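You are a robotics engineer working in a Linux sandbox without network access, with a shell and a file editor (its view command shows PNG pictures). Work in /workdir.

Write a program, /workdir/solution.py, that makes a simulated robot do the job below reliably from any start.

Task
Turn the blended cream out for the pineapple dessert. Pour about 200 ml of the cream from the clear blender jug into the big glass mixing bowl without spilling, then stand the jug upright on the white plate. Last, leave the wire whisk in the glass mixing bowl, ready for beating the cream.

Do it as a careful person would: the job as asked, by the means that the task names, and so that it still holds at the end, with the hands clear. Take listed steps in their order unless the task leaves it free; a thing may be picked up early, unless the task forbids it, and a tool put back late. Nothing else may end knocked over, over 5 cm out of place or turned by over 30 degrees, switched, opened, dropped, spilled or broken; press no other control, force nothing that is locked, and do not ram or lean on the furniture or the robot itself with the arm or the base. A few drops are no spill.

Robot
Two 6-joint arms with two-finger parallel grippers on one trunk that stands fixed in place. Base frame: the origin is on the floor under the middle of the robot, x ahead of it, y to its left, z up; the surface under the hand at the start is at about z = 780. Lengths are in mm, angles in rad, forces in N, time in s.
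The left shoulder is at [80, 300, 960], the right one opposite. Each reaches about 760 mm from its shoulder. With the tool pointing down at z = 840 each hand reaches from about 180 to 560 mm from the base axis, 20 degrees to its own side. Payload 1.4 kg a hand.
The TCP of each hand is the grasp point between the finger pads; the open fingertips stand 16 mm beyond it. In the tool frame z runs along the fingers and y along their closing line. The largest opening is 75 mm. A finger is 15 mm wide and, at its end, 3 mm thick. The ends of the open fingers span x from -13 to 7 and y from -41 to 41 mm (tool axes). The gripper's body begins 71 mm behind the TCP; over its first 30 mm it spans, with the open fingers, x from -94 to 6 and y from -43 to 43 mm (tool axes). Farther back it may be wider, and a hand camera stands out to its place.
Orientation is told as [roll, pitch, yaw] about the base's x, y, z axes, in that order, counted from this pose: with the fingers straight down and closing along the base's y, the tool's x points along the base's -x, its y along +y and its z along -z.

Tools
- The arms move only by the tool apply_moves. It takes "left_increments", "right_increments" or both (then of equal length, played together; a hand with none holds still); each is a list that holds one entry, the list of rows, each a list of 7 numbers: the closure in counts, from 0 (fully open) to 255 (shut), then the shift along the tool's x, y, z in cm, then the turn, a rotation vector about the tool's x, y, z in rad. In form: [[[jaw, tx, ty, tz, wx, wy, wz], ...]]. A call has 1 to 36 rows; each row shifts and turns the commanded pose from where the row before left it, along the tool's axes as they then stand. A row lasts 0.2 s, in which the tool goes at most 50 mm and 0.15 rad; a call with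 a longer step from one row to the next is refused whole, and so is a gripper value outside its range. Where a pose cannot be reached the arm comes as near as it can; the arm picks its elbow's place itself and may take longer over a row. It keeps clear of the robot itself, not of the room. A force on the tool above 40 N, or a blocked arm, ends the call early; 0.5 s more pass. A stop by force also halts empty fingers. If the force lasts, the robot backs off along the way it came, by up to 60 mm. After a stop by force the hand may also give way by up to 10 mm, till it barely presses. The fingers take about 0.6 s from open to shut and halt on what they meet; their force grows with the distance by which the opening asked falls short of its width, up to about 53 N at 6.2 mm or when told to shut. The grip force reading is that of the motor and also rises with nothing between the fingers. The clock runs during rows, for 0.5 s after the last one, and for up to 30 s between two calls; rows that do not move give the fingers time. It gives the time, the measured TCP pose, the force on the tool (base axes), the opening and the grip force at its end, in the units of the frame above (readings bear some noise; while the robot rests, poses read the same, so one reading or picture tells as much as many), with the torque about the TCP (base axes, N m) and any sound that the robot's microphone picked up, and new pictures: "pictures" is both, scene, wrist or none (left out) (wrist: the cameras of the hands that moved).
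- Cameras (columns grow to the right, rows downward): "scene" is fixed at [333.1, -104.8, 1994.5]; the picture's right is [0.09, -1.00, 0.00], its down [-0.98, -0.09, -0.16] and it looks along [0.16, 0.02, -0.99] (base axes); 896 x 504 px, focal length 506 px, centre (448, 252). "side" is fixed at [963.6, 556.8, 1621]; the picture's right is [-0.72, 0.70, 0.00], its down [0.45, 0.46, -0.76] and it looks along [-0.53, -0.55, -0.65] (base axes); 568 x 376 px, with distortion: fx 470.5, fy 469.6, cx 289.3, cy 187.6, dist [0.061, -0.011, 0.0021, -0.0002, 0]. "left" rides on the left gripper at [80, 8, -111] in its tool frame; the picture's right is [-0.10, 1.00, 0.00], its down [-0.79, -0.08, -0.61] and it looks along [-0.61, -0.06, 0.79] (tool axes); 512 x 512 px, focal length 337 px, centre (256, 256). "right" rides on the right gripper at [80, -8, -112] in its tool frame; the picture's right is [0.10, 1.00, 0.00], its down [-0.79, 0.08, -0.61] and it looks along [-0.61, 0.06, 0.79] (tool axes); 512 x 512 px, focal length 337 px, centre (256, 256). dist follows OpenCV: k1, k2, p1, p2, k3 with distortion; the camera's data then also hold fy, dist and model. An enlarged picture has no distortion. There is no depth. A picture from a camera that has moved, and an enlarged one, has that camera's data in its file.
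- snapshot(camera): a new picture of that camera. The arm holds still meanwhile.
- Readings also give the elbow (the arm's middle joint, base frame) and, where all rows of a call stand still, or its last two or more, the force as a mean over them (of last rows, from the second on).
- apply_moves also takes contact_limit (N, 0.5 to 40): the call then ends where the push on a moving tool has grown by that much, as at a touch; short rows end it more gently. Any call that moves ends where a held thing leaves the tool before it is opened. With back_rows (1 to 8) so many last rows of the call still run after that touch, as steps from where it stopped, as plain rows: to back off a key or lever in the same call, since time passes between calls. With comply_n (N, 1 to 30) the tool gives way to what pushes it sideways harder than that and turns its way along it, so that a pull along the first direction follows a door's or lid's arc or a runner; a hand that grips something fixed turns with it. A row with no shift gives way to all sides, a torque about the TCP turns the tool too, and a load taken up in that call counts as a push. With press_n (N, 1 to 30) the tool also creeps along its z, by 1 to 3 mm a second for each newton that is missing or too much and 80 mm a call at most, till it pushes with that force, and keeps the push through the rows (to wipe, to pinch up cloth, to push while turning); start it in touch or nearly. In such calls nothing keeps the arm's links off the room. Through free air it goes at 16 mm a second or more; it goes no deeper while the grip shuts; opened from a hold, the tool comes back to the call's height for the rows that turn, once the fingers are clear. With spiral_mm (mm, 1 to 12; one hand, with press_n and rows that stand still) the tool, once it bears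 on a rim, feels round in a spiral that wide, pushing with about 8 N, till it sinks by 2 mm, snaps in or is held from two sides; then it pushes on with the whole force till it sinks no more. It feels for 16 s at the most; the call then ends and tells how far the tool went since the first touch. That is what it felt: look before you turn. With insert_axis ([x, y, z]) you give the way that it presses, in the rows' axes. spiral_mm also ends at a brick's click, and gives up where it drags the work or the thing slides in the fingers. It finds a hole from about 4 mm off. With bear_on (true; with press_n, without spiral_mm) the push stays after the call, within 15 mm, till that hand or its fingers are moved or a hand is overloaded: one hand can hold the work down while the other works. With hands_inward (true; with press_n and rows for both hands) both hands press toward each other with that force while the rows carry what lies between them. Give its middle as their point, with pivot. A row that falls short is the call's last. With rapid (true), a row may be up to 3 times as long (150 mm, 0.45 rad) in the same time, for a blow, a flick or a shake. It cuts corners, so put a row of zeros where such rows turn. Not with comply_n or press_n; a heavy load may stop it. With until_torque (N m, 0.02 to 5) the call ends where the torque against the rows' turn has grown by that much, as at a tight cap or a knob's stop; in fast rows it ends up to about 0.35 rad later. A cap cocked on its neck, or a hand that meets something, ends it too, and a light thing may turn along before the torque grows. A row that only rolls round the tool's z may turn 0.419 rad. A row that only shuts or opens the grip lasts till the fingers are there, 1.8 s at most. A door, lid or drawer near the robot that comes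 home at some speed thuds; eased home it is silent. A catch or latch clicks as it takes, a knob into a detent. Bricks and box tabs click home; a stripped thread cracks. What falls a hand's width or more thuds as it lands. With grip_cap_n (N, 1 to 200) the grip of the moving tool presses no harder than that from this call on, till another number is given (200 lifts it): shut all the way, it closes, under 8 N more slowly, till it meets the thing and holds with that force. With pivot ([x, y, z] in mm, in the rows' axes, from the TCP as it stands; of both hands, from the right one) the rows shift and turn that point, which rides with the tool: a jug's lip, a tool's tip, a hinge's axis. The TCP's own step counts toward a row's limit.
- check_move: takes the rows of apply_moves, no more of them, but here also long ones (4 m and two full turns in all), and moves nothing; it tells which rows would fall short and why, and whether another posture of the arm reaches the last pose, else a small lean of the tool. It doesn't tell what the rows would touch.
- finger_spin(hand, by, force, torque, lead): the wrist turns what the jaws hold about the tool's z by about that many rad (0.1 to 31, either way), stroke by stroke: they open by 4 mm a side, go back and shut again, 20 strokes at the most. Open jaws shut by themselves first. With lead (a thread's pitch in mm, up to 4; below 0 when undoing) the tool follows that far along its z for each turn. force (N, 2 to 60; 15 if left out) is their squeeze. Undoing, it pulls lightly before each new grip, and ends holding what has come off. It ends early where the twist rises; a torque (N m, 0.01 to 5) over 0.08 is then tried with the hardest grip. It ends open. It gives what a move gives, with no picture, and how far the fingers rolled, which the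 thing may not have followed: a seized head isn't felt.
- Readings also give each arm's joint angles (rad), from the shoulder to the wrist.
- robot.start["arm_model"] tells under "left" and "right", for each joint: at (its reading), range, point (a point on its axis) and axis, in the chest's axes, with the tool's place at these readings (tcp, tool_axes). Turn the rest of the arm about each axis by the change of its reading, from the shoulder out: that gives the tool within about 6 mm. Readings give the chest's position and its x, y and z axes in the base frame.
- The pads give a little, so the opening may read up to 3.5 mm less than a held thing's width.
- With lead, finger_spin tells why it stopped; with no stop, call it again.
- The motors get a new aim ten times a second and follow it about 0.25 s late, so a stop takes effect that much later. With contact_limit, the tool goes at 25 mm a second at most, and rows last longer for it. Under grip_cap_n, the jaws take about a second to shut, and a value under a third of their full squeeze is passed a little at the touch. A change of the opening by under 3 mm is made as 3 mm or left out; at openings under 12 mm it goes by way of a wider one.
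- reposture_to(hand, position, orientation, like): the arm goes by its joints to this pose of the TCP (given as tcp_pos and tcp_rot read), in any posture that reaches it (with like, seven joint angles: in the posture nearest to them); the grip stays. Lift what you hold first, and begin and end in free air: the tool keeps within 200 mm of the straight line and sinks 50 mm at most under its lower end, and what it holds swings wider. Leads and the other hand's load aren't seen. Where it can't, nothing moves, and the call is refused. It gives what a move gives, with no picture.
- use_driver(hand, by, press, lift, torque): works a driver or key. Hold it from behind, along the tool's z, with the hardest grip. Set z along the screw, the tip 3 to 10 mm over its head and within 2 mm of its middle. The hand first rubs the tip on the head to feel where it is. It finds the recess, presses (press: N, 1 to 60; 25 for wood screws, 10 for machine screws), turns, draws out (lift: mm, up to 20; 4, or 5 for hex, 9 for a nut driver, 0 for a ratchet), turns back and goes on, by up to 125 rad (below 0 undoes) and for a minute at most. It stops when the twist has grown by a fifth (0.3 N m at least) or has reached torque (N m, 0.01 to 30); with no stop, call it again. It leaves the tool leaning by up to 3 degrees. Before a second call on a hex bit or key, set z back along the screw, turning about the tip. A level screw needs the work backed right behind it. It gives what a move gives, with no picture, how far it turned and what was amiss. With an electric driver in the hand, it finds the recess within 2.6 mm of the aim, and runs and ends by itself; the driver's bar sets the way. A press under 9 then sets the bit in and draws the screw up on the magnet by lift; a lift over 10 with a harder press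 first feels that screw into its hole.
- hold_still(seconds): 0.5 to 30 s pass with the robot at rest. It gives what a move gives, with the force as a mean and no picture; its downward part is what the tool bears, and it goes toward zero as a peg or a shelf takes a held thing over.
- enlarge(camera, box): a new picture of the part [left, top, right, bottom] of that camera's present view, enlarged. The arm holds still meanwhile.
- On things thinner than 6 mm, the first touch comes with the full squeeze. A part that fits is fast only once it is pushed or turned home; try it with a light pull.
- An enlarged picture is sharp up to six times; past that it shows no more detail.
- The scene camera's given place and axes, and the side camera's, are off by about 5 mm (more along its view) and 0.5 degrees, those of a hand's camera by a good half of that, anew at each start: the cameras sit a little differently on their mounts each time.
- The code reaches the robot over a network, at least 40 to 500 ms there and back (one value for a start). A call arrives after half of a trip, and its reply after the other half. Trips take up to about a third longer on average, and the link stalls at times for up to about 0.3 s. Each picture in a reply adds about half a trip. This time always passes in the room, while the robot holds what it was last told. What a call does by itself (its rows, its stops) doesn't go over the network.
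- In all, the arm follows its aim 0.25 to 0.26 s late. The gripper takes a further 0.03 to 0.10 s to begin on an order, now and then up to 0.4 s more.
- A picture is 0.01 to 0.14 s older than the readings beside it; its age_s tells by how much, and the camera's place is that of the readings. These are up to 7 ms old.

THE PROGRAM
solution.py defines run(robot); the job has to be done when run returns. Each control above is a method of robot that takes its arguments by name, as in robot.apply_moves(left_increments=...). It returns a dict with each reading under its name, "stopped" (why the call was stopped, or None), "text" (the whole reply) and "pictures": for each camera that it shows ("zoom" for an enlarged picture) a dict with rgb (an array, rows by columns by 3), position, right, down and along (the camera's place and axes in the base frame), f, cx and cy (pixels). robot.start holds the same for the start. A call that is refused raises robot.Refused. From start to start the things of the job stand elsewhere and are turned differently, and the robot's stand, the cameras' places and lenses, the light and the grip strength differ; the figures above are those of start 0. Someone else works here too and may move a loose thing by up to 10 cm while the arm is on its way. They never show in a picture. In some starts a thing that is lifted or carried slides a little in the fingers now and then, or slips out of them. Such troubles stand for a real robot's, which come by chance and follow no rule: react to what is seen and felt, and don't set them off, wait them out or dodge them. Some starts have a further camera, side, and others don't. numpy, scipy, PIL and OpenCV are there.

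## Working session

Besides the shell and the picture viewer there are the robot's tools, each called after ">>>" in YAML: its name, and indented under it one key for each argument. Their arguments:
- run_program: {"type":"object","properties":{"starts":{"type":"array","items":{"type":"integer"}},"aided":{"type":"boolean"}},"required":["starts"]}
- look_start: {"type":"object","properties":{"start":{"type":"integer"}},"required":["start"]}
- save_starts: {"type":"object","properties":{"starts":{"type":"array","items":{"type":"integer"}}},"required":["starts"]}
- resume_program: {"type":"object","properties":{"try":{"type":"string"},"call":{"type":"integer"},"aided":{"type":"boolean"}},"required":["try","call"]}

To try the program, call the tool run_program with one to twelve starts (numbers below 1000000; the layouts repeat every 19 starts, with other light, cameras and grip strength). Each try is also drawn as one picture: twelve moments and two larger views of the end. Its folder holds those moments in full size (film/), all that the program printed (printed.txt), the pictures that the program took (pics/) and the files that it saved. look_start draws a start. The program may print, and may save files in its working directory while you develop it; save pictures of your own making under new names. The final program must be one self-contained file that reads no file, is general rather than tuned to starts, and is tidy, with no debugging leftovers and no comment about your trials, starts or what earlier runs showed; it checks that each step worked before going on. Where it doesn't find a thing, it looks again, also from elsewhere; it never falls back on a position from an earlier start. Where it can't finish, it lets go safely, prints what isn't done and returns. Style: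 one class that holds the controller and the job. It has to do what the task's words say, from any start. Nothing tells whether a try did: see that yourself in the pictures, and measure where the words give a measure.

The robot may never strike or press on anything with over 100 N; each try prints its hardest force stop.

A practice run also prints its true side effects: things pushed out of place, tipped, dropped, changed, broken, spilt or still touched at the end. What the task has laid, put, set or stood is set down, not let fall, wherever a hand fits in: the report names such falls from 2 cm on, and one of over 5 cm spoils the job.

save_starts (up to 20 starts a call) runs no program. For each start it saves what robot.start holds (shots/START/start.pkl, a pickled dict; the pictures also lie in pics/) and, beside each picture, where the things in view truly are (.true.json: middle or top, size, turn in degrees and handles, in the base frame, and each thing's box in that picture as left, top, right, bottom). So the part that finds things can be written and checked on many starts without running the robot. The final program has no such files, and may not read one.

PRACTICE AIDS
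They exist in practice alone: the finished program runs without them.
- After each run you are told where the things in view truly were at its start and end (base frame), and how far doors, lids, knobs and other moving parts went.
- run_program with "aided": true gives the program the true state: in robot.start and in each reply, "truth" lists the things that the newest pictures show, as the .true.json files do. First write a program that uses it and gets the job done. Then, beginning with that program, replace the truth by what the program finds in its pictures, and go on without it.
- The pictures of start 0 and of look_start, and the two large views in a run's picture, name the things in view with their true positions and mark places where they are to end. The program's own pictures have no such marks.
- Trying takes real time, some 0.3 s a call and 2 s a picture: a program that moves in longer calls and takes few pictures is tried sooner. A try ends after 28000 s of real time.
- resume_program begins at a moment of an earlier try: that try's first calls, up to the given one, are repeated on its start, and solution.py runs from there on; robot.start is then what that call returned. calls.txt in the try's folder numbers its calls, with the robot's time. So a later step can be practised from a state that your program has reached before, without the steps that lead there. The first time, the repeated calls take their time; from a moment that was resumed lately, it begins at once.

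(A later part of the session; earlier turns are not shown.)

```bash
cd /workdir; ls; ls dev; wc dev/sol.py dev/job.py; cat dev/sol.py
```

```text
dev
pics
runs
shots
solution.py
start0
base.py
base2.py
base3.py
cal.py
e1.py
e10.py
e11.py
e12.py
e13.py
e14.py
e15.py
e16.py
e17.py
e2.py
e3.py
e4.py
e5.py
e6.py
e7.py
e8.py
e9.py
geo.py
job.py
kin.py
mk.sh
ov.py
plan1.py
plan2.py
plan3.py
see.py
sol.py
t1.py
t2.py
t3.py
t4.py
util.py
v.py
v1
  363  2552 16738 dev/sol.py
  464  2859 24211 dev/job.py
  827  5411 40949 total
"""Pour 200 ml of cream from the blender jug into the glass bowl, stand the jug on the plate
and leave the whisk in the bowl.

Things are found by laying their outlines over the camera pictures. The arms are steered in joint
space, with the sag of their soft joints under the jug's weight added to every command.
Lengths are in mm, angles in rad, forces in N, volumes in ml.
"""
from types import SimpleNamespace

import cv2
import numpy as np
from scipy.ndimage import maximum_filter1d, uniform_filter1d
from scipy.spatial.transform import Rotation

TABLE = 780.0
PORTION = 200.0
UP = np.array([0.0, 0.0, 1.0])

# ---------------------------------------------------------------- arms

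SIDES = {"left": 1, "right": -1}
POINTING_DOWN = np.diag([-1.0, 1.0, -1.0])
LOWER = np.array([-2.583, -1.536, 0.36, -1.536, -1.536, -2.059])
UPPER = np.array([2.583, 2.059, 3.054, 1.536, 1.536, 2.059])
UPPER_ARM, FOREARM, ELBOW_BEND, WRIST, HAND_Z, HAND_X = 264.0, 252.2, 0.2402, 74.0, 166.3, 44.0
STIFFNESS = np.array([80.0, 80.0, 80.0, 10.0, 10.0, 10.0])  # N m per rad
MAX_SAG = 70.0  # a call that ends with the tool much farther from its command counts as blocked
PARKED = np.array([0.0, -0.35, 1.45, 1.45, 0.0, 0.0])
RAISED = np.array([0.0, -0.4, 1.5, 0.5, 0.0, 0.0])
OPEN, AJAR, SHUT = 0, 120, 255


def turn(vector):
    return Rotation.from_rotvec(vector).as_matrix()


def turn_vector(R):
    return Rotation.from_matrix(R).as_rotvec()


def heading(yaw, tilt=0.0):
    """Axes turned about the vertical by yaw, with their x then dipped by tilt."""
    return turn(np.multiply.outer(yaw, UP)) @ turn(np.multiply.outer(tilt, [0.0, 1.0, 0.0]))


def yaw_of(R):
    return np.arctan2(-R[0, 1], R[1, 1])


def tilt_of(R):
    return np.arctan2(-R[2, 0], R[2, 2])


def wrap(angle):
    return (angle + np.pi) % (2 * np.pi) - np.pi


def ease(n):
    t = np.arange(1, n + 1) / n
    return t * t * (3 - 2 * t)


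def forward(side, q):
    """Joint angles (..., 6) -> TCP, tool axes, a point on each joint and each joint's axis."""
    q1, q2, q3, q4, q5, q6 = np.moveaxis(np.asarray(q, float)[..., None], -2, 0)
    out = np.concatenate([np.cos(q1), np.sin(q1), 0 * q1], -1)
    across = np.cross(UP, out)

    def link(angle):
        return np.sin(angle) * out + np.cos(angle) * UP

    base = np.array([60.0, 300.0 * side, 960.0]) + 0 * out
    shoulder = base + 20 * out
    elbow = shoulder + UPPER_ARM * link(q2)
    wrist = elbow + FOREARM * link(q2 + q3 - ELBOW_BEND)
    pitch = q2 + q3 + q4
    hand = wrist + WRIST * link(pitch)
    under = link(pitch + np.pi / 2)
    z = link(pitch) * np.cos(q5) + across * np.sin(q5)
    x = under * np.cos(q6) + np.cross(z, under) * np.sin(q6)
    return (hand + HAND_Z * z + HAND_X * x, np.stack([x, np.cross(z, x), z], -1),
            np.stack([base, shoulder, elbow, wrist, hand, hand], -2),
            np.stack([UP + 0 * out, across, across, across, -under, z], -2))


def inverse(side, p, R):
    """TCP and tool axes -> joint angles and their least distance from a limit."""
    x, z = R[..., :, 0], R[..., :, 2]
    hand = p - HAND_Z * z - HAND_X * x - [60.0, 300.0 * side, 960.0]
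    q1 = np.arctan2(hand[..., 1], hand[..., 0])
    out = np.stack([np.cos(q1), np.sin(q1), 0 * q1], -1)
    q5 = np.arcsin(np.clip((z * np.cross(UP, out)).sum(-1), -1, 1))
    pitch = wrap(np.arctan2((z * out).sum(-1), z[..., 2]) - np.pi / 2) + np.pi / 2
    under = np.cos(pitch)[..., None] * out - np.sin(pitch)[..., None] * UP
    q6 = np.arctan2((np.cross(under, x) * z).sum(-1), (under * x).sum(-1))
    reach = np.hypot(hand[..., 0], hand[..., 1]) - 20 - WRIST * np.sin(pitch)
    height = hand[..., 2] - WRIST * np.cos(pitch)
    cosine = (reach ** 2 + height ** 2 - UPPER_ARM ** 2 - FOREARM ** 2) / (2 * UPPER_ARM * FOREARM)
    bend = np.arccos(np.clip(cosine, -1, 1))
    q2 = np.arctan2(reach, height) - np.arctan2(FOREARM * np.sin(bend), UPPER_ARM + FOREARM * np.cos(bend))
    q3 = bend + ELBOW_BEND
    q = np.stack([q1, q2, q3, pitch - q2 - q3, q5, q6], -1)
    return q, np.minimum(q - LOWER, UPPER - q).min(-1)


def counter_sag(side, q, weight, centre):
    """Joint angles to command so that the arm stands at q with a weight at centre (tool axes)."""
    p, R, points, axes = forward(side, q)
    lever = ((p + R @ centre)[..., None, :] - points) / 1000
    return q + np.cross(axes, lever)[..., 2] * np.asarray(weight)[..., None] / STIFFNESS


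def hand_balls(side):
    """Balls (x, y, z, radius in tool axes) that enclose a hand and its camera."""
    pairs = [(-3, 22, 8, 9), (-10, 25, -12, 16), (-20, 29, -38, 22), (-22, 34, -58, 22), (-66, 34, -58, 22),
             (-20, 30, -85, 28), (-68, 30, -85, 28)]
    return np.array([(x, s * y, z, r) for x, y, z, r in pairs for s in (1, -1)]
                    + [(-44, 0, -125, 36), (-44, 0, -166, 45), (-95, 0, -166, 35), (80, 8 * side, -114, 15),
                       (40, 0, -120, 14)], float)


def place(points, origin, R):
    return origin[..., None, :] + points[:, :3] @ np.swapaxes(R, -1, -2)


def gaps(centres, radii, posts):
    """Sideways and upward gaps between balls and upright cylinders (x, y, radius, top)."""
    aside = np.hypot(centres[..., None, 0] - posts[:, 0], centres[..., None, 1] - posts[:, 1]) - posts[:, 2]
    return aside - radii[:, None], centres[..., None, 2] - posts[:, 3] - radii[:, None]


def clearance(side, q, posts, carried=np.zeros((0, 4))):
    """Least gap between the cylinders and the arm with the balls that it carries."""
    p, R, points, _ = forward(side, q)
    balls = np.vstack([hand_balls(side), carried])
    t = np.linspace(0.25, 1, 4)[:, None]
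    links = [points[..., k, None, :] * (1 - t) + points[..., k + 1, None, :] * t for k in (1, 2)]
    centres = np.concatenate([place(balls, p, R)] + links, -2)
    return np.maximum(*gaps(centres, np.r_[balls[:, 3], np.full(8, 42.0)], posts)).min((-1, -2))


# ---------------------------------------------------------------- pictures

BLUE, EDGE, PALE = range(3)  # a blue line, any edge, an edge from warm to pale
DIRECTIONS = 12


def project(picture, points):
    """Column, row and pixels per mm of points in a picture."""
    d = points - picture["position"]
    z = np.maximum(d @ picture["along"], 1.0)
    x, y = d @ picture["right"] / z, d @ picture["down"] / z
    if picture.get("dist") is not None:
        k1, k2, p1, p2, k3 = picture["dist"]
        r2 = np.minimum(x * x + y * y, 1.5)
        gain = 1 + r2 * (k1 + r2 * (k2 + r2 * k3))
        x, y = (x * gain + 2 * p1 * x * y + p2 * (r2 + 2 * x * x), y * gain + p1 * (r2 + 2 * y * y) + 2 * p2 * x * y)
    f = picture["f"]
    return picture["cx"] + f * x - 0.5, picture["cy"] + picture.get("fy", f) * y - 0.5, f / z


def blur(image, width):
    return cv2.GaussianBlur(image, (0, 0), float(width))


def slopes(image):
    return cv2.Sobel(image, -1, 1, 0, scale=1 / 8), cv2.Sobel(image, -1, 0, 1, scale=1 / 8)


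def line_maps(picture, near):
    """How much each pixel looks like a piece of outline: [coarse to fine, kind, direction, row, column]."""
    scale = min(float(project(picture, near)[2]), 2.5)
    light = np.log(picture["rgb"].astype(np.float32) + 15)
    tint = light[..., 2] - light[..., 0]
    thickness = max(0.7, 1.1 * scale)
    bx, by = slopes(blur(tint, thickness))
    (bxx, bxy), byy = slopes(bx), slopes(by)[1]
    gx, gy = slopes(blur(light.mean(-1), 0.7))
    tx, ty = slopes(blur(tint, 1.0))
    maps = np.zeros((3, 3, DIRECTIONS, tint.shape[0] + 2, tint.shape[1] + 2), np.float16)
    for k in range(DIRECTIONS):
        c, s = float(np.cos(np.pi * k / DIRECTIONS)), float(np.sin(np.pi * k / DIRECTIONS))
        ridge = -(c * c * bxx + 2 * c * s * bxy + s * s * byy) - np.abs(s * s * bxx - 2 * c * s * bxy + c * c * byy)
        ridge = np.maximum(ridge, 0) * (thickness ** 2 + 1)
        edge = np.hypot(c * gx + s * gy, 2 * (c * tx + s * ty)) - 2 * np.hypot(c * gy - s * gx, 2 * (c * ty - s * tx))
        edge = np.maximum(edge, 0)
        for kind, sign in enumerate((ridge / (ridge + 0.04), edge / (edge + 0.03), np.tanh((c * tx + s * ty) / 0.04))):
            clutter = 0.7 * cv2.blur(cv2.blur(sign, (21, 21)), (21, 21))
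            for level, width in enumerate((max(2.0, 3.0 * scale), max(1.2, 1.3 * scale), 0.6)):
                maps[level, kind, k, 1:-1, 1:-1] = blur(sign, width) - clutter
    return maps


def stroke(points, kind, weight, aside=0.0):
    """Outline rows for a polyline; aside shifts it sideways in the picture, as the flank of a tube."""
    n = len(points) - 1
    aside = np.broadcast_to(aside, n + 1)
    return np.c_[points[:-1], points[1:], aside[:-1], aside[1:], np.full(n, kind), np.full(n, weight / n)]


def flanks(points, radius, weight):
    return np.vstack([stroke(points, EDGE, weight / 2, s * np.asarray(radius)) for s in (1, -1)])


def circle(radius, height, n=48):
    a = np.linspace(0, 2 * np.pi, n + 1)
    radius = radius / np.cos(np.pi / n)
    return np.c_[radius * np.cos(a), radius * np.sin(a), height + 0 * a]


def divide(corners, n):
    corners = np.array(corners, float)
    way = np.r_[0, np.cumsum(np.linalg.norm(np.diff(corners, axis=0), axis=1))]
    return np.stack([np.interp(np.linspace(0, way[-1], n + 1), way, c) for c in corners.T], 1)


def trace(picture, outline, origins, axes):
    """Column, row and normal direction of each piece of an outline, for many poses."""
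    u0, v0, scale = project(picture, place(outline, origins, axes))
    u1, v1, _ = project(picture, place(outline[:, 3:], origins, axes))
    du, dv = u1 - u0, v1 - v0
    scale = scale / (np.hypot(du, dv) + 1e-6)
    aside, flare = scale * (outline[:, 6] + outline[:, 7]) / 2, scale * (outline[:, 7] - outline[:, 6])
    return (u0 + u1) / 2 - dv * aside, (v0 + v1) / 2 + du * aside, np.arctan2(dv * flare - du, dv + du * flare)


def match(picture, maps, outline, origins, axes):
    """How well the outline lies on the picture in each of the poses."""
    u, v, normal = trace(picture, outline, origins, axes)
    k = np.rint(normal * (DIRECTIONS / np.pi)).astype(int)
    kind = outline[:, 8].astype(int)
    row, column = (np.clip(a + 1.5, 0, n - 1).astype(int) for a, n in zip((v, u), maps.shape[2:]))
    found = maps[kind, k % DIRECTIONS, row, column].astype(np.float32)
    return np.where((kind == PALE) & (k % (2 * DIRECTIONS) >= DIRECTIONS), -found, found) @ outline[:, 9]


def fit(picture, outline, origin, R, spread, rng, tries=6000, keep=3):
    """The pose near the given one in which the outline matches best.

    spread holds the doubt in x, y, z and in the turns about them; a wide one is searched evenly."""
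    maps, spread = picture["maps"], np.array(spread, float)
    pivot = np.average(outline[:, :3], 0, np.abs(outline[:, 9]))
    wide = spread > [45, 45, 45, 1.5, 1.5, 1.5]

    def poses(x):
        x = x * spread
        axes = turn(x[:, 3:] * [1, 1, 0]) @ turn(x[:, 3:] * UP) @ R
        return origin + R @ pivot + x[:, :3] - axes @ pivot, axes

    def value(x, level):
        return match(picture, maps[level], outline, *poses(x)) - 0.002 * (x * x) @ ~wide

    seeds = np.where(wide, rng.uniform(-1, 1, (tries, 6)), rng.normal(size=(tries, 6)))
    promise = np.concatenate([value(x, 0) for x in np.array_split(seeds, tries // 500)])
    step = np.minimum(1, np.array([10, 10, 10, 0.12, 0.12, 0.12]) / spread)
    results = []
    for _ in range(keep):
        x, cover = seeds[promise.argmax()], np.diag(step ** 2)
        promise[np.linalg.norm((seeds - x) / step, axis=1) < 3] = -np.inf
        for level in [0] * 6 + [1] * 7 + [2] * 7:
            trials = x + rng.normal(size=(200, 6)) @ np.linalg.cholesky(cover + 1e-10 * np.eye(6)).T
            best = trials[np.argsort(-value(trials, level))[:18]]
            cover = 0.35 * cover + 0.78 * (best - x).T @ (best - x) / len(best)
            x = best.mean(0)
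        results.append((value(x[None], 2)[0], x))
    score, x = max(results, key=lambda result: result[0])
    origins, axes = poses(x[None])
    return SimpleNamespace(origin=origins[0], R=axes[0], score=score, picture=picture)


# ---------------------------------------------------------------- the things, each in its own axes

# Jug: origin under its middle, x toward the spout. Whisk: origin at its middle, x toward the wires.
HANDLE = [(-72, 0, 203), (-101, 0, 201), (-108.5, 0, 196), (-113, 0, 187), (-110, 0, 111), (-93.5, 0, 75),
          (-60, 0, 68.5)]
LIP = np.array([83.0, 0.0, 220.0])
JUG_CENTRE = np.array([-8.0, 0.0, 85.0])
JUG_WEIGHT = 5.8
JUG_FLOOR, JUG_BORE, JUG_TAPER = 18.0, 46.0, 0.113
JUG_BALLS = np.vstack([np.c_[circle(r - 8, h, 12)[1:], np.full(12, 8.0)]
                       for r, h in ((47, 8), (54, 60), (61, 115), (67, 170), (74, 213))]
                      + [np.c_[divide(HANDLE, 7), np.full(8, 9.0)], [(76, 0, 213, 8)]])
BOWL_RADIUS, BOWL_HEIGHT = 116.0, 101.0
PLATE_FLOOR = 9.0
WHISK_HEIGHT, WHISK_SLOPE = 19.7, -0.073
WHISK_BALLS = np.array([(-130, 0, 0, 14), (-95, 0, 0, 14), (-60, 0, 0, 14), (-25, 0, 0, 14), (10, 0, 0, 14),
                        (45, 0, 0, 20), (82, 0, 0, 28), (117, 0, 0, 28)], float)


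def jug_outline():
    rim = circle(73.8 + 9 * np.exp(-(wrap(np.linspace(0, 2 * np.pi, 65)) / 0.22) ** 2), 220, 64)
    return np.vstack([stroke(circle(69.8, 202.5), BLUE, 0.35), stroke(rim, BLUE, 0.17), stroke(rim, EDGE, 0.1),
                      stroke(circle(47, 17.5, 24), EDGE, 0.1), flanks(divide(HANDLE, 24), 8.1, 0.21),
                      flanks(divide([(0, 0, 21), (0, 0, 195)], 10), np.linspace(50, 69.5, 11), 0.07)])


def bowl_outline():
    axis = divide([(0, 0, 10), (0, 0, 90)], 12)
    rings = ((114.5, 98, 64, 0.3), (109, 100, 64, 0.3), (47, 6, 32, 0.1), (62, 8, 32, 0.1))
    return np.vstack([stroke(circle(r, h, n), EDGE, weight) for r, h, n, weight in rings]
                     + [flanks(axis, np.interp(axis[:, 2], [10, 37, 63, 90], [66, 90, 102, 109]), 0.2)])


def plate_outline():
    return np.vstack([stroke(circle(99, 19, 64), kind, 0.5) for kind in (EDGE, PALE)])


def whisk_outline():
    x = np.array([-18, 0, 20, 40, 60, 78, 92, 106, 118, 128, 136, 141])
    r = np.array([5, 7, 11, 16.5, 22, 26, 27.3, 26.3, 22.5, 17, 10, 3])
    wires = [stroke(np.c_[x, r * np.cos(a), r * np.sin(a)], EDGE, 0.06) for a in np.arange(10) * np.pi / 5]
    ends = [stroke(circle(9, end, 8)[:, [2, 0, 1]], EDGE, 0.05) for end in (-132, -20)]
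    grip = divide([(-130, 0, 0), (-24, 0, 0)], 12)
    steel = [flanks(grip, 9.8, 0.3), stroke(grip, PALE, 0.1, 9.8), stroke(grip[::-1], PALE, 0.1, 9.8)]
    bare = [flanks(divide([(a, 0, 0), (b, 0, 0)], 4), aside, -0.1) for a, b, aside in
            ((-200, -155, 10), (-200, -155, 20), (-110, -10, 26), (160, 205, 10), (160, 205, 24))]
    return np.vstack(wires + ends + steel + bare)


# middle, size: what an enlarged picture has to show; region: x, y and how far round it to search;
# sure: the least match that counts as seen.
THINGS = {
    "jug": SimpleNamespace(outline=jug_outline(), middle=[-10, 0, 115], size=170, sure=0.25,
                           region=(620, 20, 220, 280)),
    "bowl": SimpleNamespace(outline=bowl_outline(), middle=[0, 0, 55], size=150, sure=0.16,
                            region=(590, -260, 200, 280)),
    "plate": SimpleNamespace(outline=plate_outline(), middle=[0, 0, 15], size=135, sure=0.33,
                             region=(540, 280, 210, 260)),
    "whisk": SimpleNamespace(outline=whisk_outline(), middle=[0, 0, 0], size=190, sure=0.25,
                             region=(460, -20, 170, 280)),
}


def jug_radius(level):
    return JUG_BORE + JUG_TAPER * (level - JUG_FLOOR)


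def jug_volume(level):
    return np.pi / (3000 * JUG_TAPER) * (jug_radius(level) ** 3 - JUG_BORE ** 3)


def grip_on_jug(way, point, pitch, past, top, around=0.0):
    """A grip, in the jug's axes, for fingers that come along its wall and close across it.

    Its approach lists how far before and above the grip the hand halts on its way there."""
    R = heading(way * np.pi / 2, pitch - np.pi / 2) @ POINTING_DOWN
    return SimpleNamespace(point=heading(around) @ (point + past * R[:, 2]), axes=heading(around) @ R,
                           approach=((85, top), (85, min(top, 50)), (62, min(top, 24)), (42, 10), (0, 0)))


# To lift the jug, one finger goes through its handle; to turn it where it stands, its rim is pinched.
HANDLE_GRIPS = [grip_on_jug(way, (-111, 0, 148), 0.09, 12, 190) for way in (1, -1)]
RIM_GRIPS = [grip_on_jug(way, (-72, 0, 215), 0.5, 8, 45, np.radians(around))
             for way in (1, -1) for around in (*range(45, 155, 15), *range(-45, -155, -15))]
HOVER = 30.0


class Unfinished(Exception):
    """The job cannot be carried on."""


class Slipped(Exception):
    """The jug has left the fingers, or the arm that carries it has been stopped."""
```

```bash
cd /workdir; cat dev/job.py
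```

```text
class CreamJob:
    def __init__(self, robot):
        self.robot = robot
        self.reading = robot.start
        self.rng = np.random.default_rng(0)
        self.arms = {}
        for name, side in SIDES.items():
            arm = SimpleNamespace(name=name, side=side, jaw=OPEN, load=0.0, centre=np.zeros(3))
            self.arms[name] = arm
            self.resync(arm)
        self.seen = {}  # origin and axes of each thing, as the scene camera has them
        self.hold = None  # how the jug sits in a hand
        self.volume = 270.0
        self.back = 700.0  # beyond this x the table is taken to be crowded

    # ------------------------------------------------------------ moving an arm

    def pose(self, arm):
        rpy = self.reading[arm.name + "_tcp_rot"]
        return np.array(self.reading[arm.name + "_tcp_pos"]), Rotation.from_euler("xyz", rpy).as_matrix() @ POINTING_DOWN

    def joints(self, arm):
        return inverse(arm.side, *self.pose(arm))[0]

    def gap(self, arm):
        return self.reading[arm.name + "_finger_gap"]

    def resync(self, arm):
        """Take the arm to be commanded to where it stands."""
        arm.command, arm.aim, arm.trim = self.pose(arm), self.joints(arm), np.zeros(6)

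    def play(self, arm, path, load=None, jaw=None):
        """Run through joint angles, one row each, bearing the given weights. False if stopped."""
        arm.jaw = arm.jaw if jaw is None else jaw
        path = np.array(path)
        load = np.broadcast_to(arm.load if load is None else load, len(path))
        commands = np.clip(counter_sag(arm.side, path, load, arm.centre) + arm.trim, LOWER + 0.015, UPPER - 0.015)
        targets, turns = forward(arm.side, commands)[:2]
        sags = np.linalg.norm(targets - forward(arm.side, path)[0], axis=1)
        p, R = arm.command
        steps = []
        for target, axes, sag in zip(targets, turns, sags):
            swing = turn_vector(R.T @ axes)
            n = int(max(np.linalg.norm(target - p) / 48, np.linalg.norm(swing) / 0.145)) + 1
            shift = (target - p) / n
            for _ in range(n):
                row = [arm.jaw, *(R.T @ shift / 10).tolist(), *(swing / n).tolist()]
                p, R = p + shift, R @ turn(swing / n)
                steps.append((row, (p, R), sag))
        arm.aim, arm.load = path[-1], float(load[-1])
        while steps:
            n = len(steps)
            if n > 36:
                n = min(range(36, 11, -1), key=lambda k: max(steps[k - 1][2], MAX_SAG - 15))
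            rows = [[step[0] for step in steps[:n]]]
            self.reading = self.robot.apply_moves(**{arm.name + "_increments": rows}, pictures="none")
            arm.command, steps = steps[n - 1][1], steps[n:]
            if self.reading["stopped"]:
                self.resync(arm)
                arm.load = 0.0
                return False
        return True

    def straight(self, arm, p, R=None, step=20.0, jaw=None):
        p0, R0 = forward(arm.side, arm.aim)[:2]
        swing = turn_vector(R0.T @ (R0 if R is None else R))
        t = ease(int(1.5 * max(np.linalg.norm(p - p0) / step, np.linalg.norm(swing) / 0.1)) + 2)[:, None]
        return self.play(arm, inverse(arm.side, p0 + (p - p0) * t, R0 @ turn(swing * t))[0], jaw=jaw)

    def set_jaw(self, arm, jaw):
        return self.play(arm, [arm.aim] * 8, jaw=jaw)

    def trim(self, arm):
        """Make up for the part of the way that the joints' friction has held back."""
        arm.trim = np.clip(arm.trim + 0.7 * (arm.aim - self.joints(arm)), -0.05, 0.05)

    def posts(self, *but):
        """The crowded back of the table and the things of the job, as upright cylinders (x, y, radius, top)."""
        rows = [(self.back + 1e4, 0, 1e4, TABLE + 95), (self.back + 65 + 1e4, 0, 1e4, TABLE + 155)]
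        shapes = {"bowl": [(0, BOWL_RADIUS, BOWL_HEIGHT)], "plate": [(0, 100, 20)],
                  "jug": [(4, 80, 221), (-105, 18, 212)],
                  "whisk": [(x, r + 4, WHISK_HEIGHT + r - WHISK_SLOPE * x) for x, _, _, r in WHISK_BALLS]}
        for name, (origin, R) in self.seen.items():
            if name not in but:
                rows += [(*(origin + x * R[:, 0])[:2], r, TABLE + top) for x, r, top in shapes[name]]
        return np.array(rows, float)

    def travel(self, arm, goal, jaw=None, carried=np.zeros((0, 4))):
        """Swing to the joint angles goal, over the top of whatever is in the way."""
        def raised(q):
            return np.r_[q[0], RAISED[1:4], q[4:]]

        def drawn_in(q):
            return np.r_[q[0], RAISED[1:]]

        start, posts, ways = arm.aim, self.posts(), []
        for stops in ([], [raised((start + goal) / 2)], [raised(start), raised(goal)], [drawn_in(start), drawn_in(goal)]):
            corners = [start, *stops, goal]
            path = np.vstack([a + (b - a) * ease(int(np.abs(b - a).max() / 0.08) + 2)[:, None]
                              for a, b in zip(corners, corners[1:])])
            room = clearance(arm.side, path, posts, carried)
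            ways.append((min(room.min() - min(room[0], room[-1], 55) + 5, 0), path))
        arm.trim = np.zeros(6)
        if not self.play(arm, max(ways, key=lambda way: way[0])[1], jaw=jaw):
            raise Unfinished(f"the {arm.name} arm was stopped on its way")

    def park(self, arm):
        self.travel(arm, PARKED, AJAR)

    # ------------------------------------------------------------ looking

    def picture(self, camera, near, size=None):
        """A new picture with its line maps; with a size, enlarged to that much round the point near."""
        if size is None:
            picture = self.robot.snapshot(camera=camera)["pictures"][camera]
        else:
            whole = (self.robot.snapshot(camera=camera) if camera in SIDES else self.robot.start)["pictures"][camera]
            u, v, scale = project(whole, near)
            rows, columns = whole["rgb"].shape[:2]
            half = min(size * scale, rows / 2 - 1)
            u, v = np.clip(u, half, columns - half), np.clip(v, half, rows - half)
            box = [int(edge) for edge in (u - half, v - half, u + half, v + half)]
            picture = self.robot.enlarge(camera=camera, box=box)["pictures"]["zoom"]
        return {**picture, "maps": line_maps(picture, near)}

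    def look(self, name, origin, R, spread, camera="scene", tries=6000):
        """Fit a thing that is about in this pose. None if it does not show there."""
        thing = THINGS[name]
        picture = self.picture(camera, origin + R @ thing.middle, None if camera in SIDES else thing.size)
        found = fit(picture, thing.outline, origin, R, spread, self.rng, tries)
        return found if found.score > thing.sure * (0.5 if camera in SIDES else 1) else None

    @staticmethod
    def resting(name, origin, yaw):
        if name == "whisk":
            return np.r_[origin[:2], TABLE + WHISK_HEIGHT], heading(yaw, WHISK_SLOPE)
        return np.r_[origin[:2], TABLE], heading(yaw)

    def overlook(self, arm, spot):
        """Aim a hand's camera at a spot on the table, from high up."""
        out = spot[:2] - [60, 300 * arm.side]
        pitch = np.pi / 2 + np.arctan2(390, np.linalg.norm(out) - 110) + 0.27
        bend = min(pitch - 1.1, 1.45)
        self.travel(arm, np.array([np.arctan2(out[1], out[0]), pitch - 1.45 - bend, 1.45, bend, 0, 0]), OPEN)

    def search(self, name):
        """Hunt for a thing all over its part of the table, with one camera after another."""
        thing = THINGS[name]
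        x, y, half_x, half_y = thing.region
        centre, R = self.resting(name, np.array([x, y]), 0.0)
        yaw = np.pi if name in ("jug", "whisk") else 1e-3
        near, far = ("left", "right") if y > 100 else ("right", "left")
        views = [("scene", 0), (near, 0)] if name in ("jug", "plate") else [(near, 0), ("scene", 0)]
        for camera, aside in views + [("side", 0), (near, 130), (near, -130), (far, 0)]:
            if camera in SIDES:
                self.overlook(self.arms[camera], centre + [0, aside, 0])
                picture, doubt = self.picture(camera, centre), [10, 0.05, 0.05]
                self.park(self.arms[camera])
            elif camera in self.robot.start["pictures"]:
                picture, doubt = self.picture(camera, centre + thing.middle, half_y + 60), [5, 0.008, 0.008]
            else:
                continue
            found = fit(picture, thing.outline, centre, R, [half_x, half_y, *doubt, yaw], self.rng, 60000, 8)
            if found.score > 0.8 * thing.sure:
                guess = self.resting(name, found.origin, yaw_of(found.R))
                found = self.look(name, *guess, [30, 30, 6, 0.008, 0.008, min(yaw, 0.15)], tries=12000)
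                if found:
                    return found
        raise Unfinished(f"the {name} is nowhere to be seen")

    def locate(self, name):
        """Find a thing anew, first where it last stood. Returns the fit."""
        found = None
        if name in self.seen:
            found = self.look(name, *self.seen[name], [12, 12, 6, 0.008, 0.008, 0.05])
        found = found or self.search(name)
        self.seen[name] = self.resting(name, found.origin, yaw_of(found.R))
        return found

    def cream_in_jug(self, jug):
        """Volume of cream in a fitted, upright jug."""
        levels = np.arange(22.0, 130.0, 0.25)
        signs = [match(jug.picture, jug.picture["maps"][2], stroke(circle(jug_radius(h), h, 96), EDGE, 1.0),
                       jug.origin[None], jug.R[None])[0] for h in levels]
        return float(jug_volume(levels[np.convolve(signs, np.hanning(7), "same").argmax()]))

    # ------------------------------------------------------------ planning for the jug

    def weight(self):
        return JUG_WEIGHT + 0.0098 * self.volume

    @staticmethod
    def hand_at(arm, grip, origins, axes, before=0.0, above=0.0):
        """Joint angles and their margin for a grip on the jug in these poses."""
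        R = axes @ grip.axes
        return inverse(arm.side, origins + axes @ grip.point - before * R[..., 2] + above * UP, R)

    def approach_ease(self, arm, grip, origins, axes):
        """Positive where a hand can come down and take the standing jug; the more the better."""
        posts, worst = self.posts("jug"), 1.0
        for before, above in grip.approach:
            q, margin = self.hand_at(arm, grip, origins, axes, before, above)
            room = clearance(arm.side, q, posts)
            worst = np.minimum(worst, np.minimum((margin - 0.12) / 0.2, (room - 6) / 25))
        return worst

    def bearing_ease(self, arm, grip, origins, axes):
        """Positive where an arm can hold the jug still in the air; the more the better."""
        q, margin = self.hand_at(arm, grip, origins, axes)
        command = counter_sag(arm.side, q, self.weight(), grip.axes.T @ (JUG_CENTRE - grip.point))
        sag = np.linalg.norm(forward(arm.side, command)[0] - forward(arm.side, q)[0], axis=-1)
        return np.minimum(np.minimum((margin - 0.14) / 0.2, (MAX_SAG - sag) / 20), 1.0)

    def headroom(self, arm, grip, origins, axes, aside=22.0):
        """By how much the jug and the hand on it would have to rise to pass over everything."""
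        balls = hand_balls(arm.side)
        balls = np.vstack([JUG_BALLS, np.c_[place(balls, grip.point, grip.axes), balls[:, 3]]])
        beside, over = gaps(place(balls, origins, axes), balls[:, 3], self.posts("jug"))
        beside[..., :2] += aside
        return np.where(beside < aside, 20 - over, 0).max((-1, -2)).clip(0)

    def route(self, arm, grip, start, goal):
        """Poses (x, y, z, yaw, tilt) that take the jug from start to goal clear of everything."""
        goal = np.r_[goal[:3], start[3] + wrap(goal[3] - start[3]), goal[4]]
        change = np.abs(goal - start)
        n = int(np.clip(max(np.linalg.norm(change[:3]) / 14, np.hypot(*change[3:]) / 0.06), 5, 23))
        way = start + (goal - start) * np.r_[0, ease(n)][:, None]
        axes = heading(way[:, 3], way[:, 4])
        lowest = (place(JUG_BALLS, way[:, :3], axes)[..., 2] - JUG_BALLS[:, 3]).min(-1)
        rise = np.maximum(self.headroom(arm, grip, way[:, :3], axes), TABLE + HOVER - lowest)
        way[:, 2] += uniform_filter1d(maximum_filter1d(rise, 5), 5)

        def shift(a, b):
            return a + (b - a) * ease(int(min(np.ceil(abs(b[2] - a[2]) / 8 - 0.2), 6)) or 1)[:, None]

        return np.vstack([shift(start, way[0]), way[1:], shift(way[-1], goal)])

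    def best_goal(self, arm, grip, start, goals, merit):
        """Of these poses of the jug, the one of most merit to which the arm can carry it."""
        for k in np.argsort(-merit)[:25]:
            if merit[k] <= 0:
                break
            if start is None:
                return goals[k]
            way = self.route(arm, grip, start, goals[k])
            q, margin = self.hand_at(arm, grip, way[:, :3], heading(way[:, 3], way[:, 4]))
            if margin.min() > 0.03 and np.abs(np.diff(q, axis=0)).max() < 0.45:
                return goals[k]
        return None

    def over_bowl(self, yaw, tilt):
        """Pose of the jug with its lip a little short of the bowl's middle, as low as the rim allows."""
        yaw, tilt = np.broadcast_arrays(yaw, tilt)
        height = BOWL_HEIGHT + 20 + 95 / np.tan(np.minimum(tilt, 1.35) + 0.11)
        lip = self.seen["bowl"][0] - 25 * heading(yaw)[..., 0] + height[..., None] * UP
        return np.concatenate([lip - heading(yaw, tilt) @ LIP, yaw[..., None], tilt[..., None]], -1)

    def pouring_goal(self, arm, grip, start=None):
        yaws, merit = np.radians(np.arange(-180, 180, 5.0)), 1.0
        for tilt in (1.45, 1.25, 1.0):
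            goals = self.over_bowl(yaws, tilt)
            origins, axes = goals[:, :3], heading(yaws, goals[:, 4])
            blocked = self.headroom(arm, grip, origins, axes, 5.0) > 12
            merit = np.minimum(merit, self.bearing_ease(arm, grip, origins, axes) - 9 * blocked)
        return self.best_goal(arm, grip, start, goals, merit)

    def plate_goal(self, arm, grip, start=None):
        yaws = np.radians(np.arange(-180, 180, 5.0))
        origins, axes = self.seen["plate"][0] + PLATE_FLOOR * UP + 0 * yaws[:, None], heading(yaws)
        merit = np.minimum(self.approach_ease(arm, grip, origins, axes),
                           self.bearing_ease(arm, grip, origins + HOVER * UP, axes))
        return self.best_goal(arm, grip, start, np.c_[origins + HOVER * UP, yaws, 0 * yaws], merit)

    def swapping_goal(self, arm, grip, start, takers):
        """A free place on the table where this hand can leave the jug to one of the takers."""
        x, y, yaws = (a.ravel() for a in np.meshgrid(np.arange(500, 700, 25.0), np.arange(-125, 230, 25.0),
                                                     np.radians(np.arange(-180, 180, 10.0))))
        origins, axes = np.c_[x, y, TABLE + 0 * x], heading(yaws)
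        merit = self.approach_ease(arm, grip, origins, axes)
        origins, axes, yaws, merit = (a[merit > 0] for a in (origins, axes, yaws, merit))
        room = np.maximum(*gaps(place(JUG_BALLS, origins, axes), JUG_BALLS[:, 3], self.posts("jug"))).min((-1, -2))
        merit = np.min([merit, (room - 22) / 25,
                        np.max([self.approach_ease(*taker, origins, axes) for taker in takers], 0)], 0)
        merit *= np.where(self.bearing_ease(arm, grip, origins + HOVER * UP, axes) > 0, 1.0, 0.5)
        merit /= 1 + np.linalg.norm(origins[:, :2] - start[:2], axis=1) / 1000
        return self.best_goal(arm, grip, start, np.c_[origins + HOVER * UP, yaws, 0 * yaws], merit)

    def best_turn(self, takers):
        """Arm, grip on the rim and angle that best bring the handle round to one of the takers."""
        origin, R = self.seen["jug"]
        best = (0.0, None)
        for way in (1, -1):
            angles = way * np.radians(np.arange(0, 180, 5.0))
            origins, axes = origin + 0 * angles[:, None], heading(angles) @ R
            balls = place(JUG_BALLS[-9:], origins, axes)
            room = np.maximum(*gaps(balls, JUG_BALLS[-9:, 3], self.posts("jug"))).min((-1, -2))
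            free = np.minimum.accumulate(room) >= min(room[0] - 3, 12)
            handy = free * np.max([self.approach_ease(*taker, origins, axes) for taker in takers], 0)
            worth = handy.clip(0, 0.7) / (1 + np.abs(angles))
            worth = np.max([np.r_[worth[k:], np.zeros(k)] * (0.3 / (1 + k) if k else 1) for k in range(len(worth))], 0)
            for arm in self.arms.values():
                for grip in RIM_GRIPS:
                    merit = worth * np.minimum.accumulate(self.approach_ease(arm, grip, origins, axes))
                    k = 2 + merit[2:].argmax()
                    if merit[k] > best[0]:
                        best = (merit[k], (arm, grip, angles[k]))
        return best[1]

    # ------------------------------------------------------------ handling the jug

    def reach_for_jug(self, arm, grip, jaw):
        """Bring the open fingers to a grip on the standing jug, guided by the hand's camera."""
        self.travel(arm, self.hand_at(arm, grip, *self.seen["jug"], *grip.approach[0])[0], jaw)
        before = self.seen["jug"]
        if not self.look("jug", *before, [6, 6, 6, 0.008, 0.008, 0.03]):
            return False
        origin, R = before[0] + 10 * UP, before[1]
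        doubts = ([18, 18, 15, 0.07, 0.07, 0.07], [6, 6, 6, 0.02, 0.02, 0.02], None, None)
        for k, ((gap, above), doubt) in enumerate(zip(grip.approach[1:], doubts)):
            axes = R @ grip.axes
            went = self.straight(arm, origin + R @ grip.point - gap * axes[:, 2] + above * UP, axes, (35, 18, 12, 10)[k])
            found = went and (self.look("jug", origin, R, doubt, arm.name, 12000) if doubt else True)
            if not found:
                self.withdraw(arm, 120 - gap)
                return False
            if doubt:
                origin, R = found.origin, found.R
            if k:
                self.trim(arm)
        return True

    def withdraw(self, arm, back=120.0):
        """Draw the fingers out along their length and rise above the jug."""
        p, R = forward(arm.side, arm.aim)[:2]
        arm.trim = np.zeros(6)
        for share, above in ((0.45, 0), (0.65, 20), (1, 45), (1, 215)):
            self.straight(arm, p - share * back * R[:, 2] + above * UP, step=12 + above / 7)

    def let_go(self, arm, jaw=AJAR):
        self.hold = None
        self.play(arm, [self.joints(arm)] * 2, load=0.0)
        self.set_jaw(arm, jaw)
        self.withdraw(arm)
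        self.park(arm)

    def take_jug(self, arm, grip):
        if not self.reach_for_jug(arm, grip, AJAR):
            self.park(arm)
            return
        self.set_jaw(arm, SHUT)
        found = self.look("jug", *self.seen["jug"], [10, 10, 6, 0.01, 0.01, 0.06])
        if not found or not 11 < self.gap(arm) < 20:
            self.let_go(arm)
            return
        arm.aim, arm.trim = self.joints(arm), np.zeros(6)
        self.hold = SimpleNamespace(arm=arm, nominal=grip, standing=True)
        self.tie(*self.resting("jug", found.origin, yaw_of(found.R)))

    def tie(self, origin, R):
        """Note where the held jug is while the arm aims as it does now."""
        hold = self.hold
        p, axes = forward(hold.arm.side, hold.arm.aim)[:2]
        hold.grip = SimpleNamespace(point=hold.nominal.point, axes=R.T @ axes)
        hold.offset = p - origin - R @ hold.grip.point
        hold.origin, hold.R = origin, R
        hold.pose = np.r_[origin, yaw_of(R), tilt_of(R)]
        hold.arm.centre = hold.nominal.axes.T @ (JUG_CENTRE - hold.nominal.point)

    def move_jug(self, way, load=None):
        """Take the held jug through the poses of way."""
        hold = self.hold
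        arm, axes = hold.arm, heading(way[:, 3], way[:, 4])
        path = self.hand_at(arm, hold.grip, way[:, :3] + hold.offset, axes)[0]
        load = np.broadcast_to(self.weight() if load is None else load, len(path))
        path += (arm.aim - self.hand_at(arm, hold.grip, hold.pose[:3] + hold.offset, heading(*hold.pose[3:]))[0]) \
            * (1 - np.linspace(0, 1, min(len(path), 4) + 1)[1:].take(range(len(path)), mode="clip"))[:, None]
        hold.pose, hold.origin, hold.R = way[-1], way[-1, :3], axes[-1]
        if not self.play(arm, path, load) or self.gap(arm) < 8:
            raise Slipped

    def carry(self, goal):
        hold = self.hold
        way = self.route(hold.arm, hold.grip, hold.pose, goal)
        load = np.full(len(way), self.weight())
        if hold.standing:
            way, load = np.vstack([[hold.pose] * 3, way]), np.r_[np.array([0.3, 0.6, 0.85]) * self.weight(), load]
            hold.standing = False
        self.move_jug(way, load)

    def check_held(self):
        """See where the held jug has really got to."""
        hold = self.hold
        for spread, tries in (([12, 12, 14, 0.06, 0.06, 0.06], 8000), ([30, 30, 30, 0.2, 0.2, 0.2], 60000)):
            found = self.look("jug", hold.origin, hold.R, spread, tries=tries)
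            if found:
                self.tie(found.origin, found.R)
                return found
        return None

    def set_down(self, goal):
        """Carry the jug to hover at goal, set it upright there, lower it and let go."""
        hold = self.hold
        self.carry(goal)
        for _ in range(4):
            if not self.check_held():
                break
            if np.linalg.norm(hold.pose[:2] - goal[:2]) < 5 and hold.R[2, 2] > np.cos(0.03):
                break
            goal = np.r_[goal[:3], hold.pose[3], 0]
            self.move_jug(hold.pose + (goal - hold.pose) * ease(5)[:, None])
        rest = np.r_[goal[:2], goal[2] - HOVER - 3, hold.pose[3], 0]
        way = np.vstack([hold.pose + (rest - hold.pose) * ease(12)[:, None], [rest] * 7])
        self.move_jug(way, self.weight() * np.r_[np.ones(12), 1 - ease(6), 0])
        self.seen["jug"] = self.resting("jug", rest, rest[3])
        self.let_go(hold.arm)

    def turn_jug(self, arm, grip, angle):
        """Pinch the rim and turn the jug where it stands."""
        if not self.reach_for_jug(arm, grip, AJAR):
            self.park(arm)
            return
        self.set_jaw(arm, SHUT)
        p, R = self.pose(arm)
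        axis = p - R @ grip.axes.T @ grip.point
        swings = heading(angle * ease(int(abs(angle) / 0.05) + 5))
        self.play(arm, inverse(arm.side, axis + swings @ (p - axis), swings @ R)[0])
        origin, R = self.seen["jug"]
        self.seen["jug"] = origin, heading(angle) @ R
        self.let_go(arm)

    def fetch_jug(self, goal_for):
        """Get the jug into a hand that can take it to goal_for(arm, grip, start); returns that pose."""
        grips = [(arm, grip) for arm in self.arms.values() for grip in HANDLE_GRIPS]
        for _ in range(10):
            hold = self.hold
            goal = goal_for(hold.arm, hold.nominal, hold.pose) if hold else None
            if goal is not None:
                return goal
            takers = [grip for grip in grips if goal_for(*grip) is not None]
            if not takers:
                raise Unfinished("no arm can bring the jug to where it is needed")
            if hold:
                goal = self.swapping_goal(hold.arm, hold.nominal, hold.pose, takers)
                if goal is None:
                    raise Unfinished("there is no place to pass the jug on")
                self.set_down(goal)
                continue
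            for name in THINGS:
                self.locate(name)
            origin, R = self.seen["jug"]
            start = np.r_[origin, yaw_of(R), 0]
            handy = sorted((grip for grip in grips if self.approach_ease(*grip, origin, R) > 0),
                           key=lambda grip: -self.approach_ease(*grip, origin, R))
            handy = [grip for grip in handy if goal_for(*grip, start) is not None]
            if handy:
                self.take_jug(*handy[0])
                continue
            turning = self.best_turn(takers)
            if turning is None:
                raise Unfinished("no hand can get at the jug's handle")
            self.turn_jug(*turning)
        raise Unfinished("the jug could not be taken by its handle")
```

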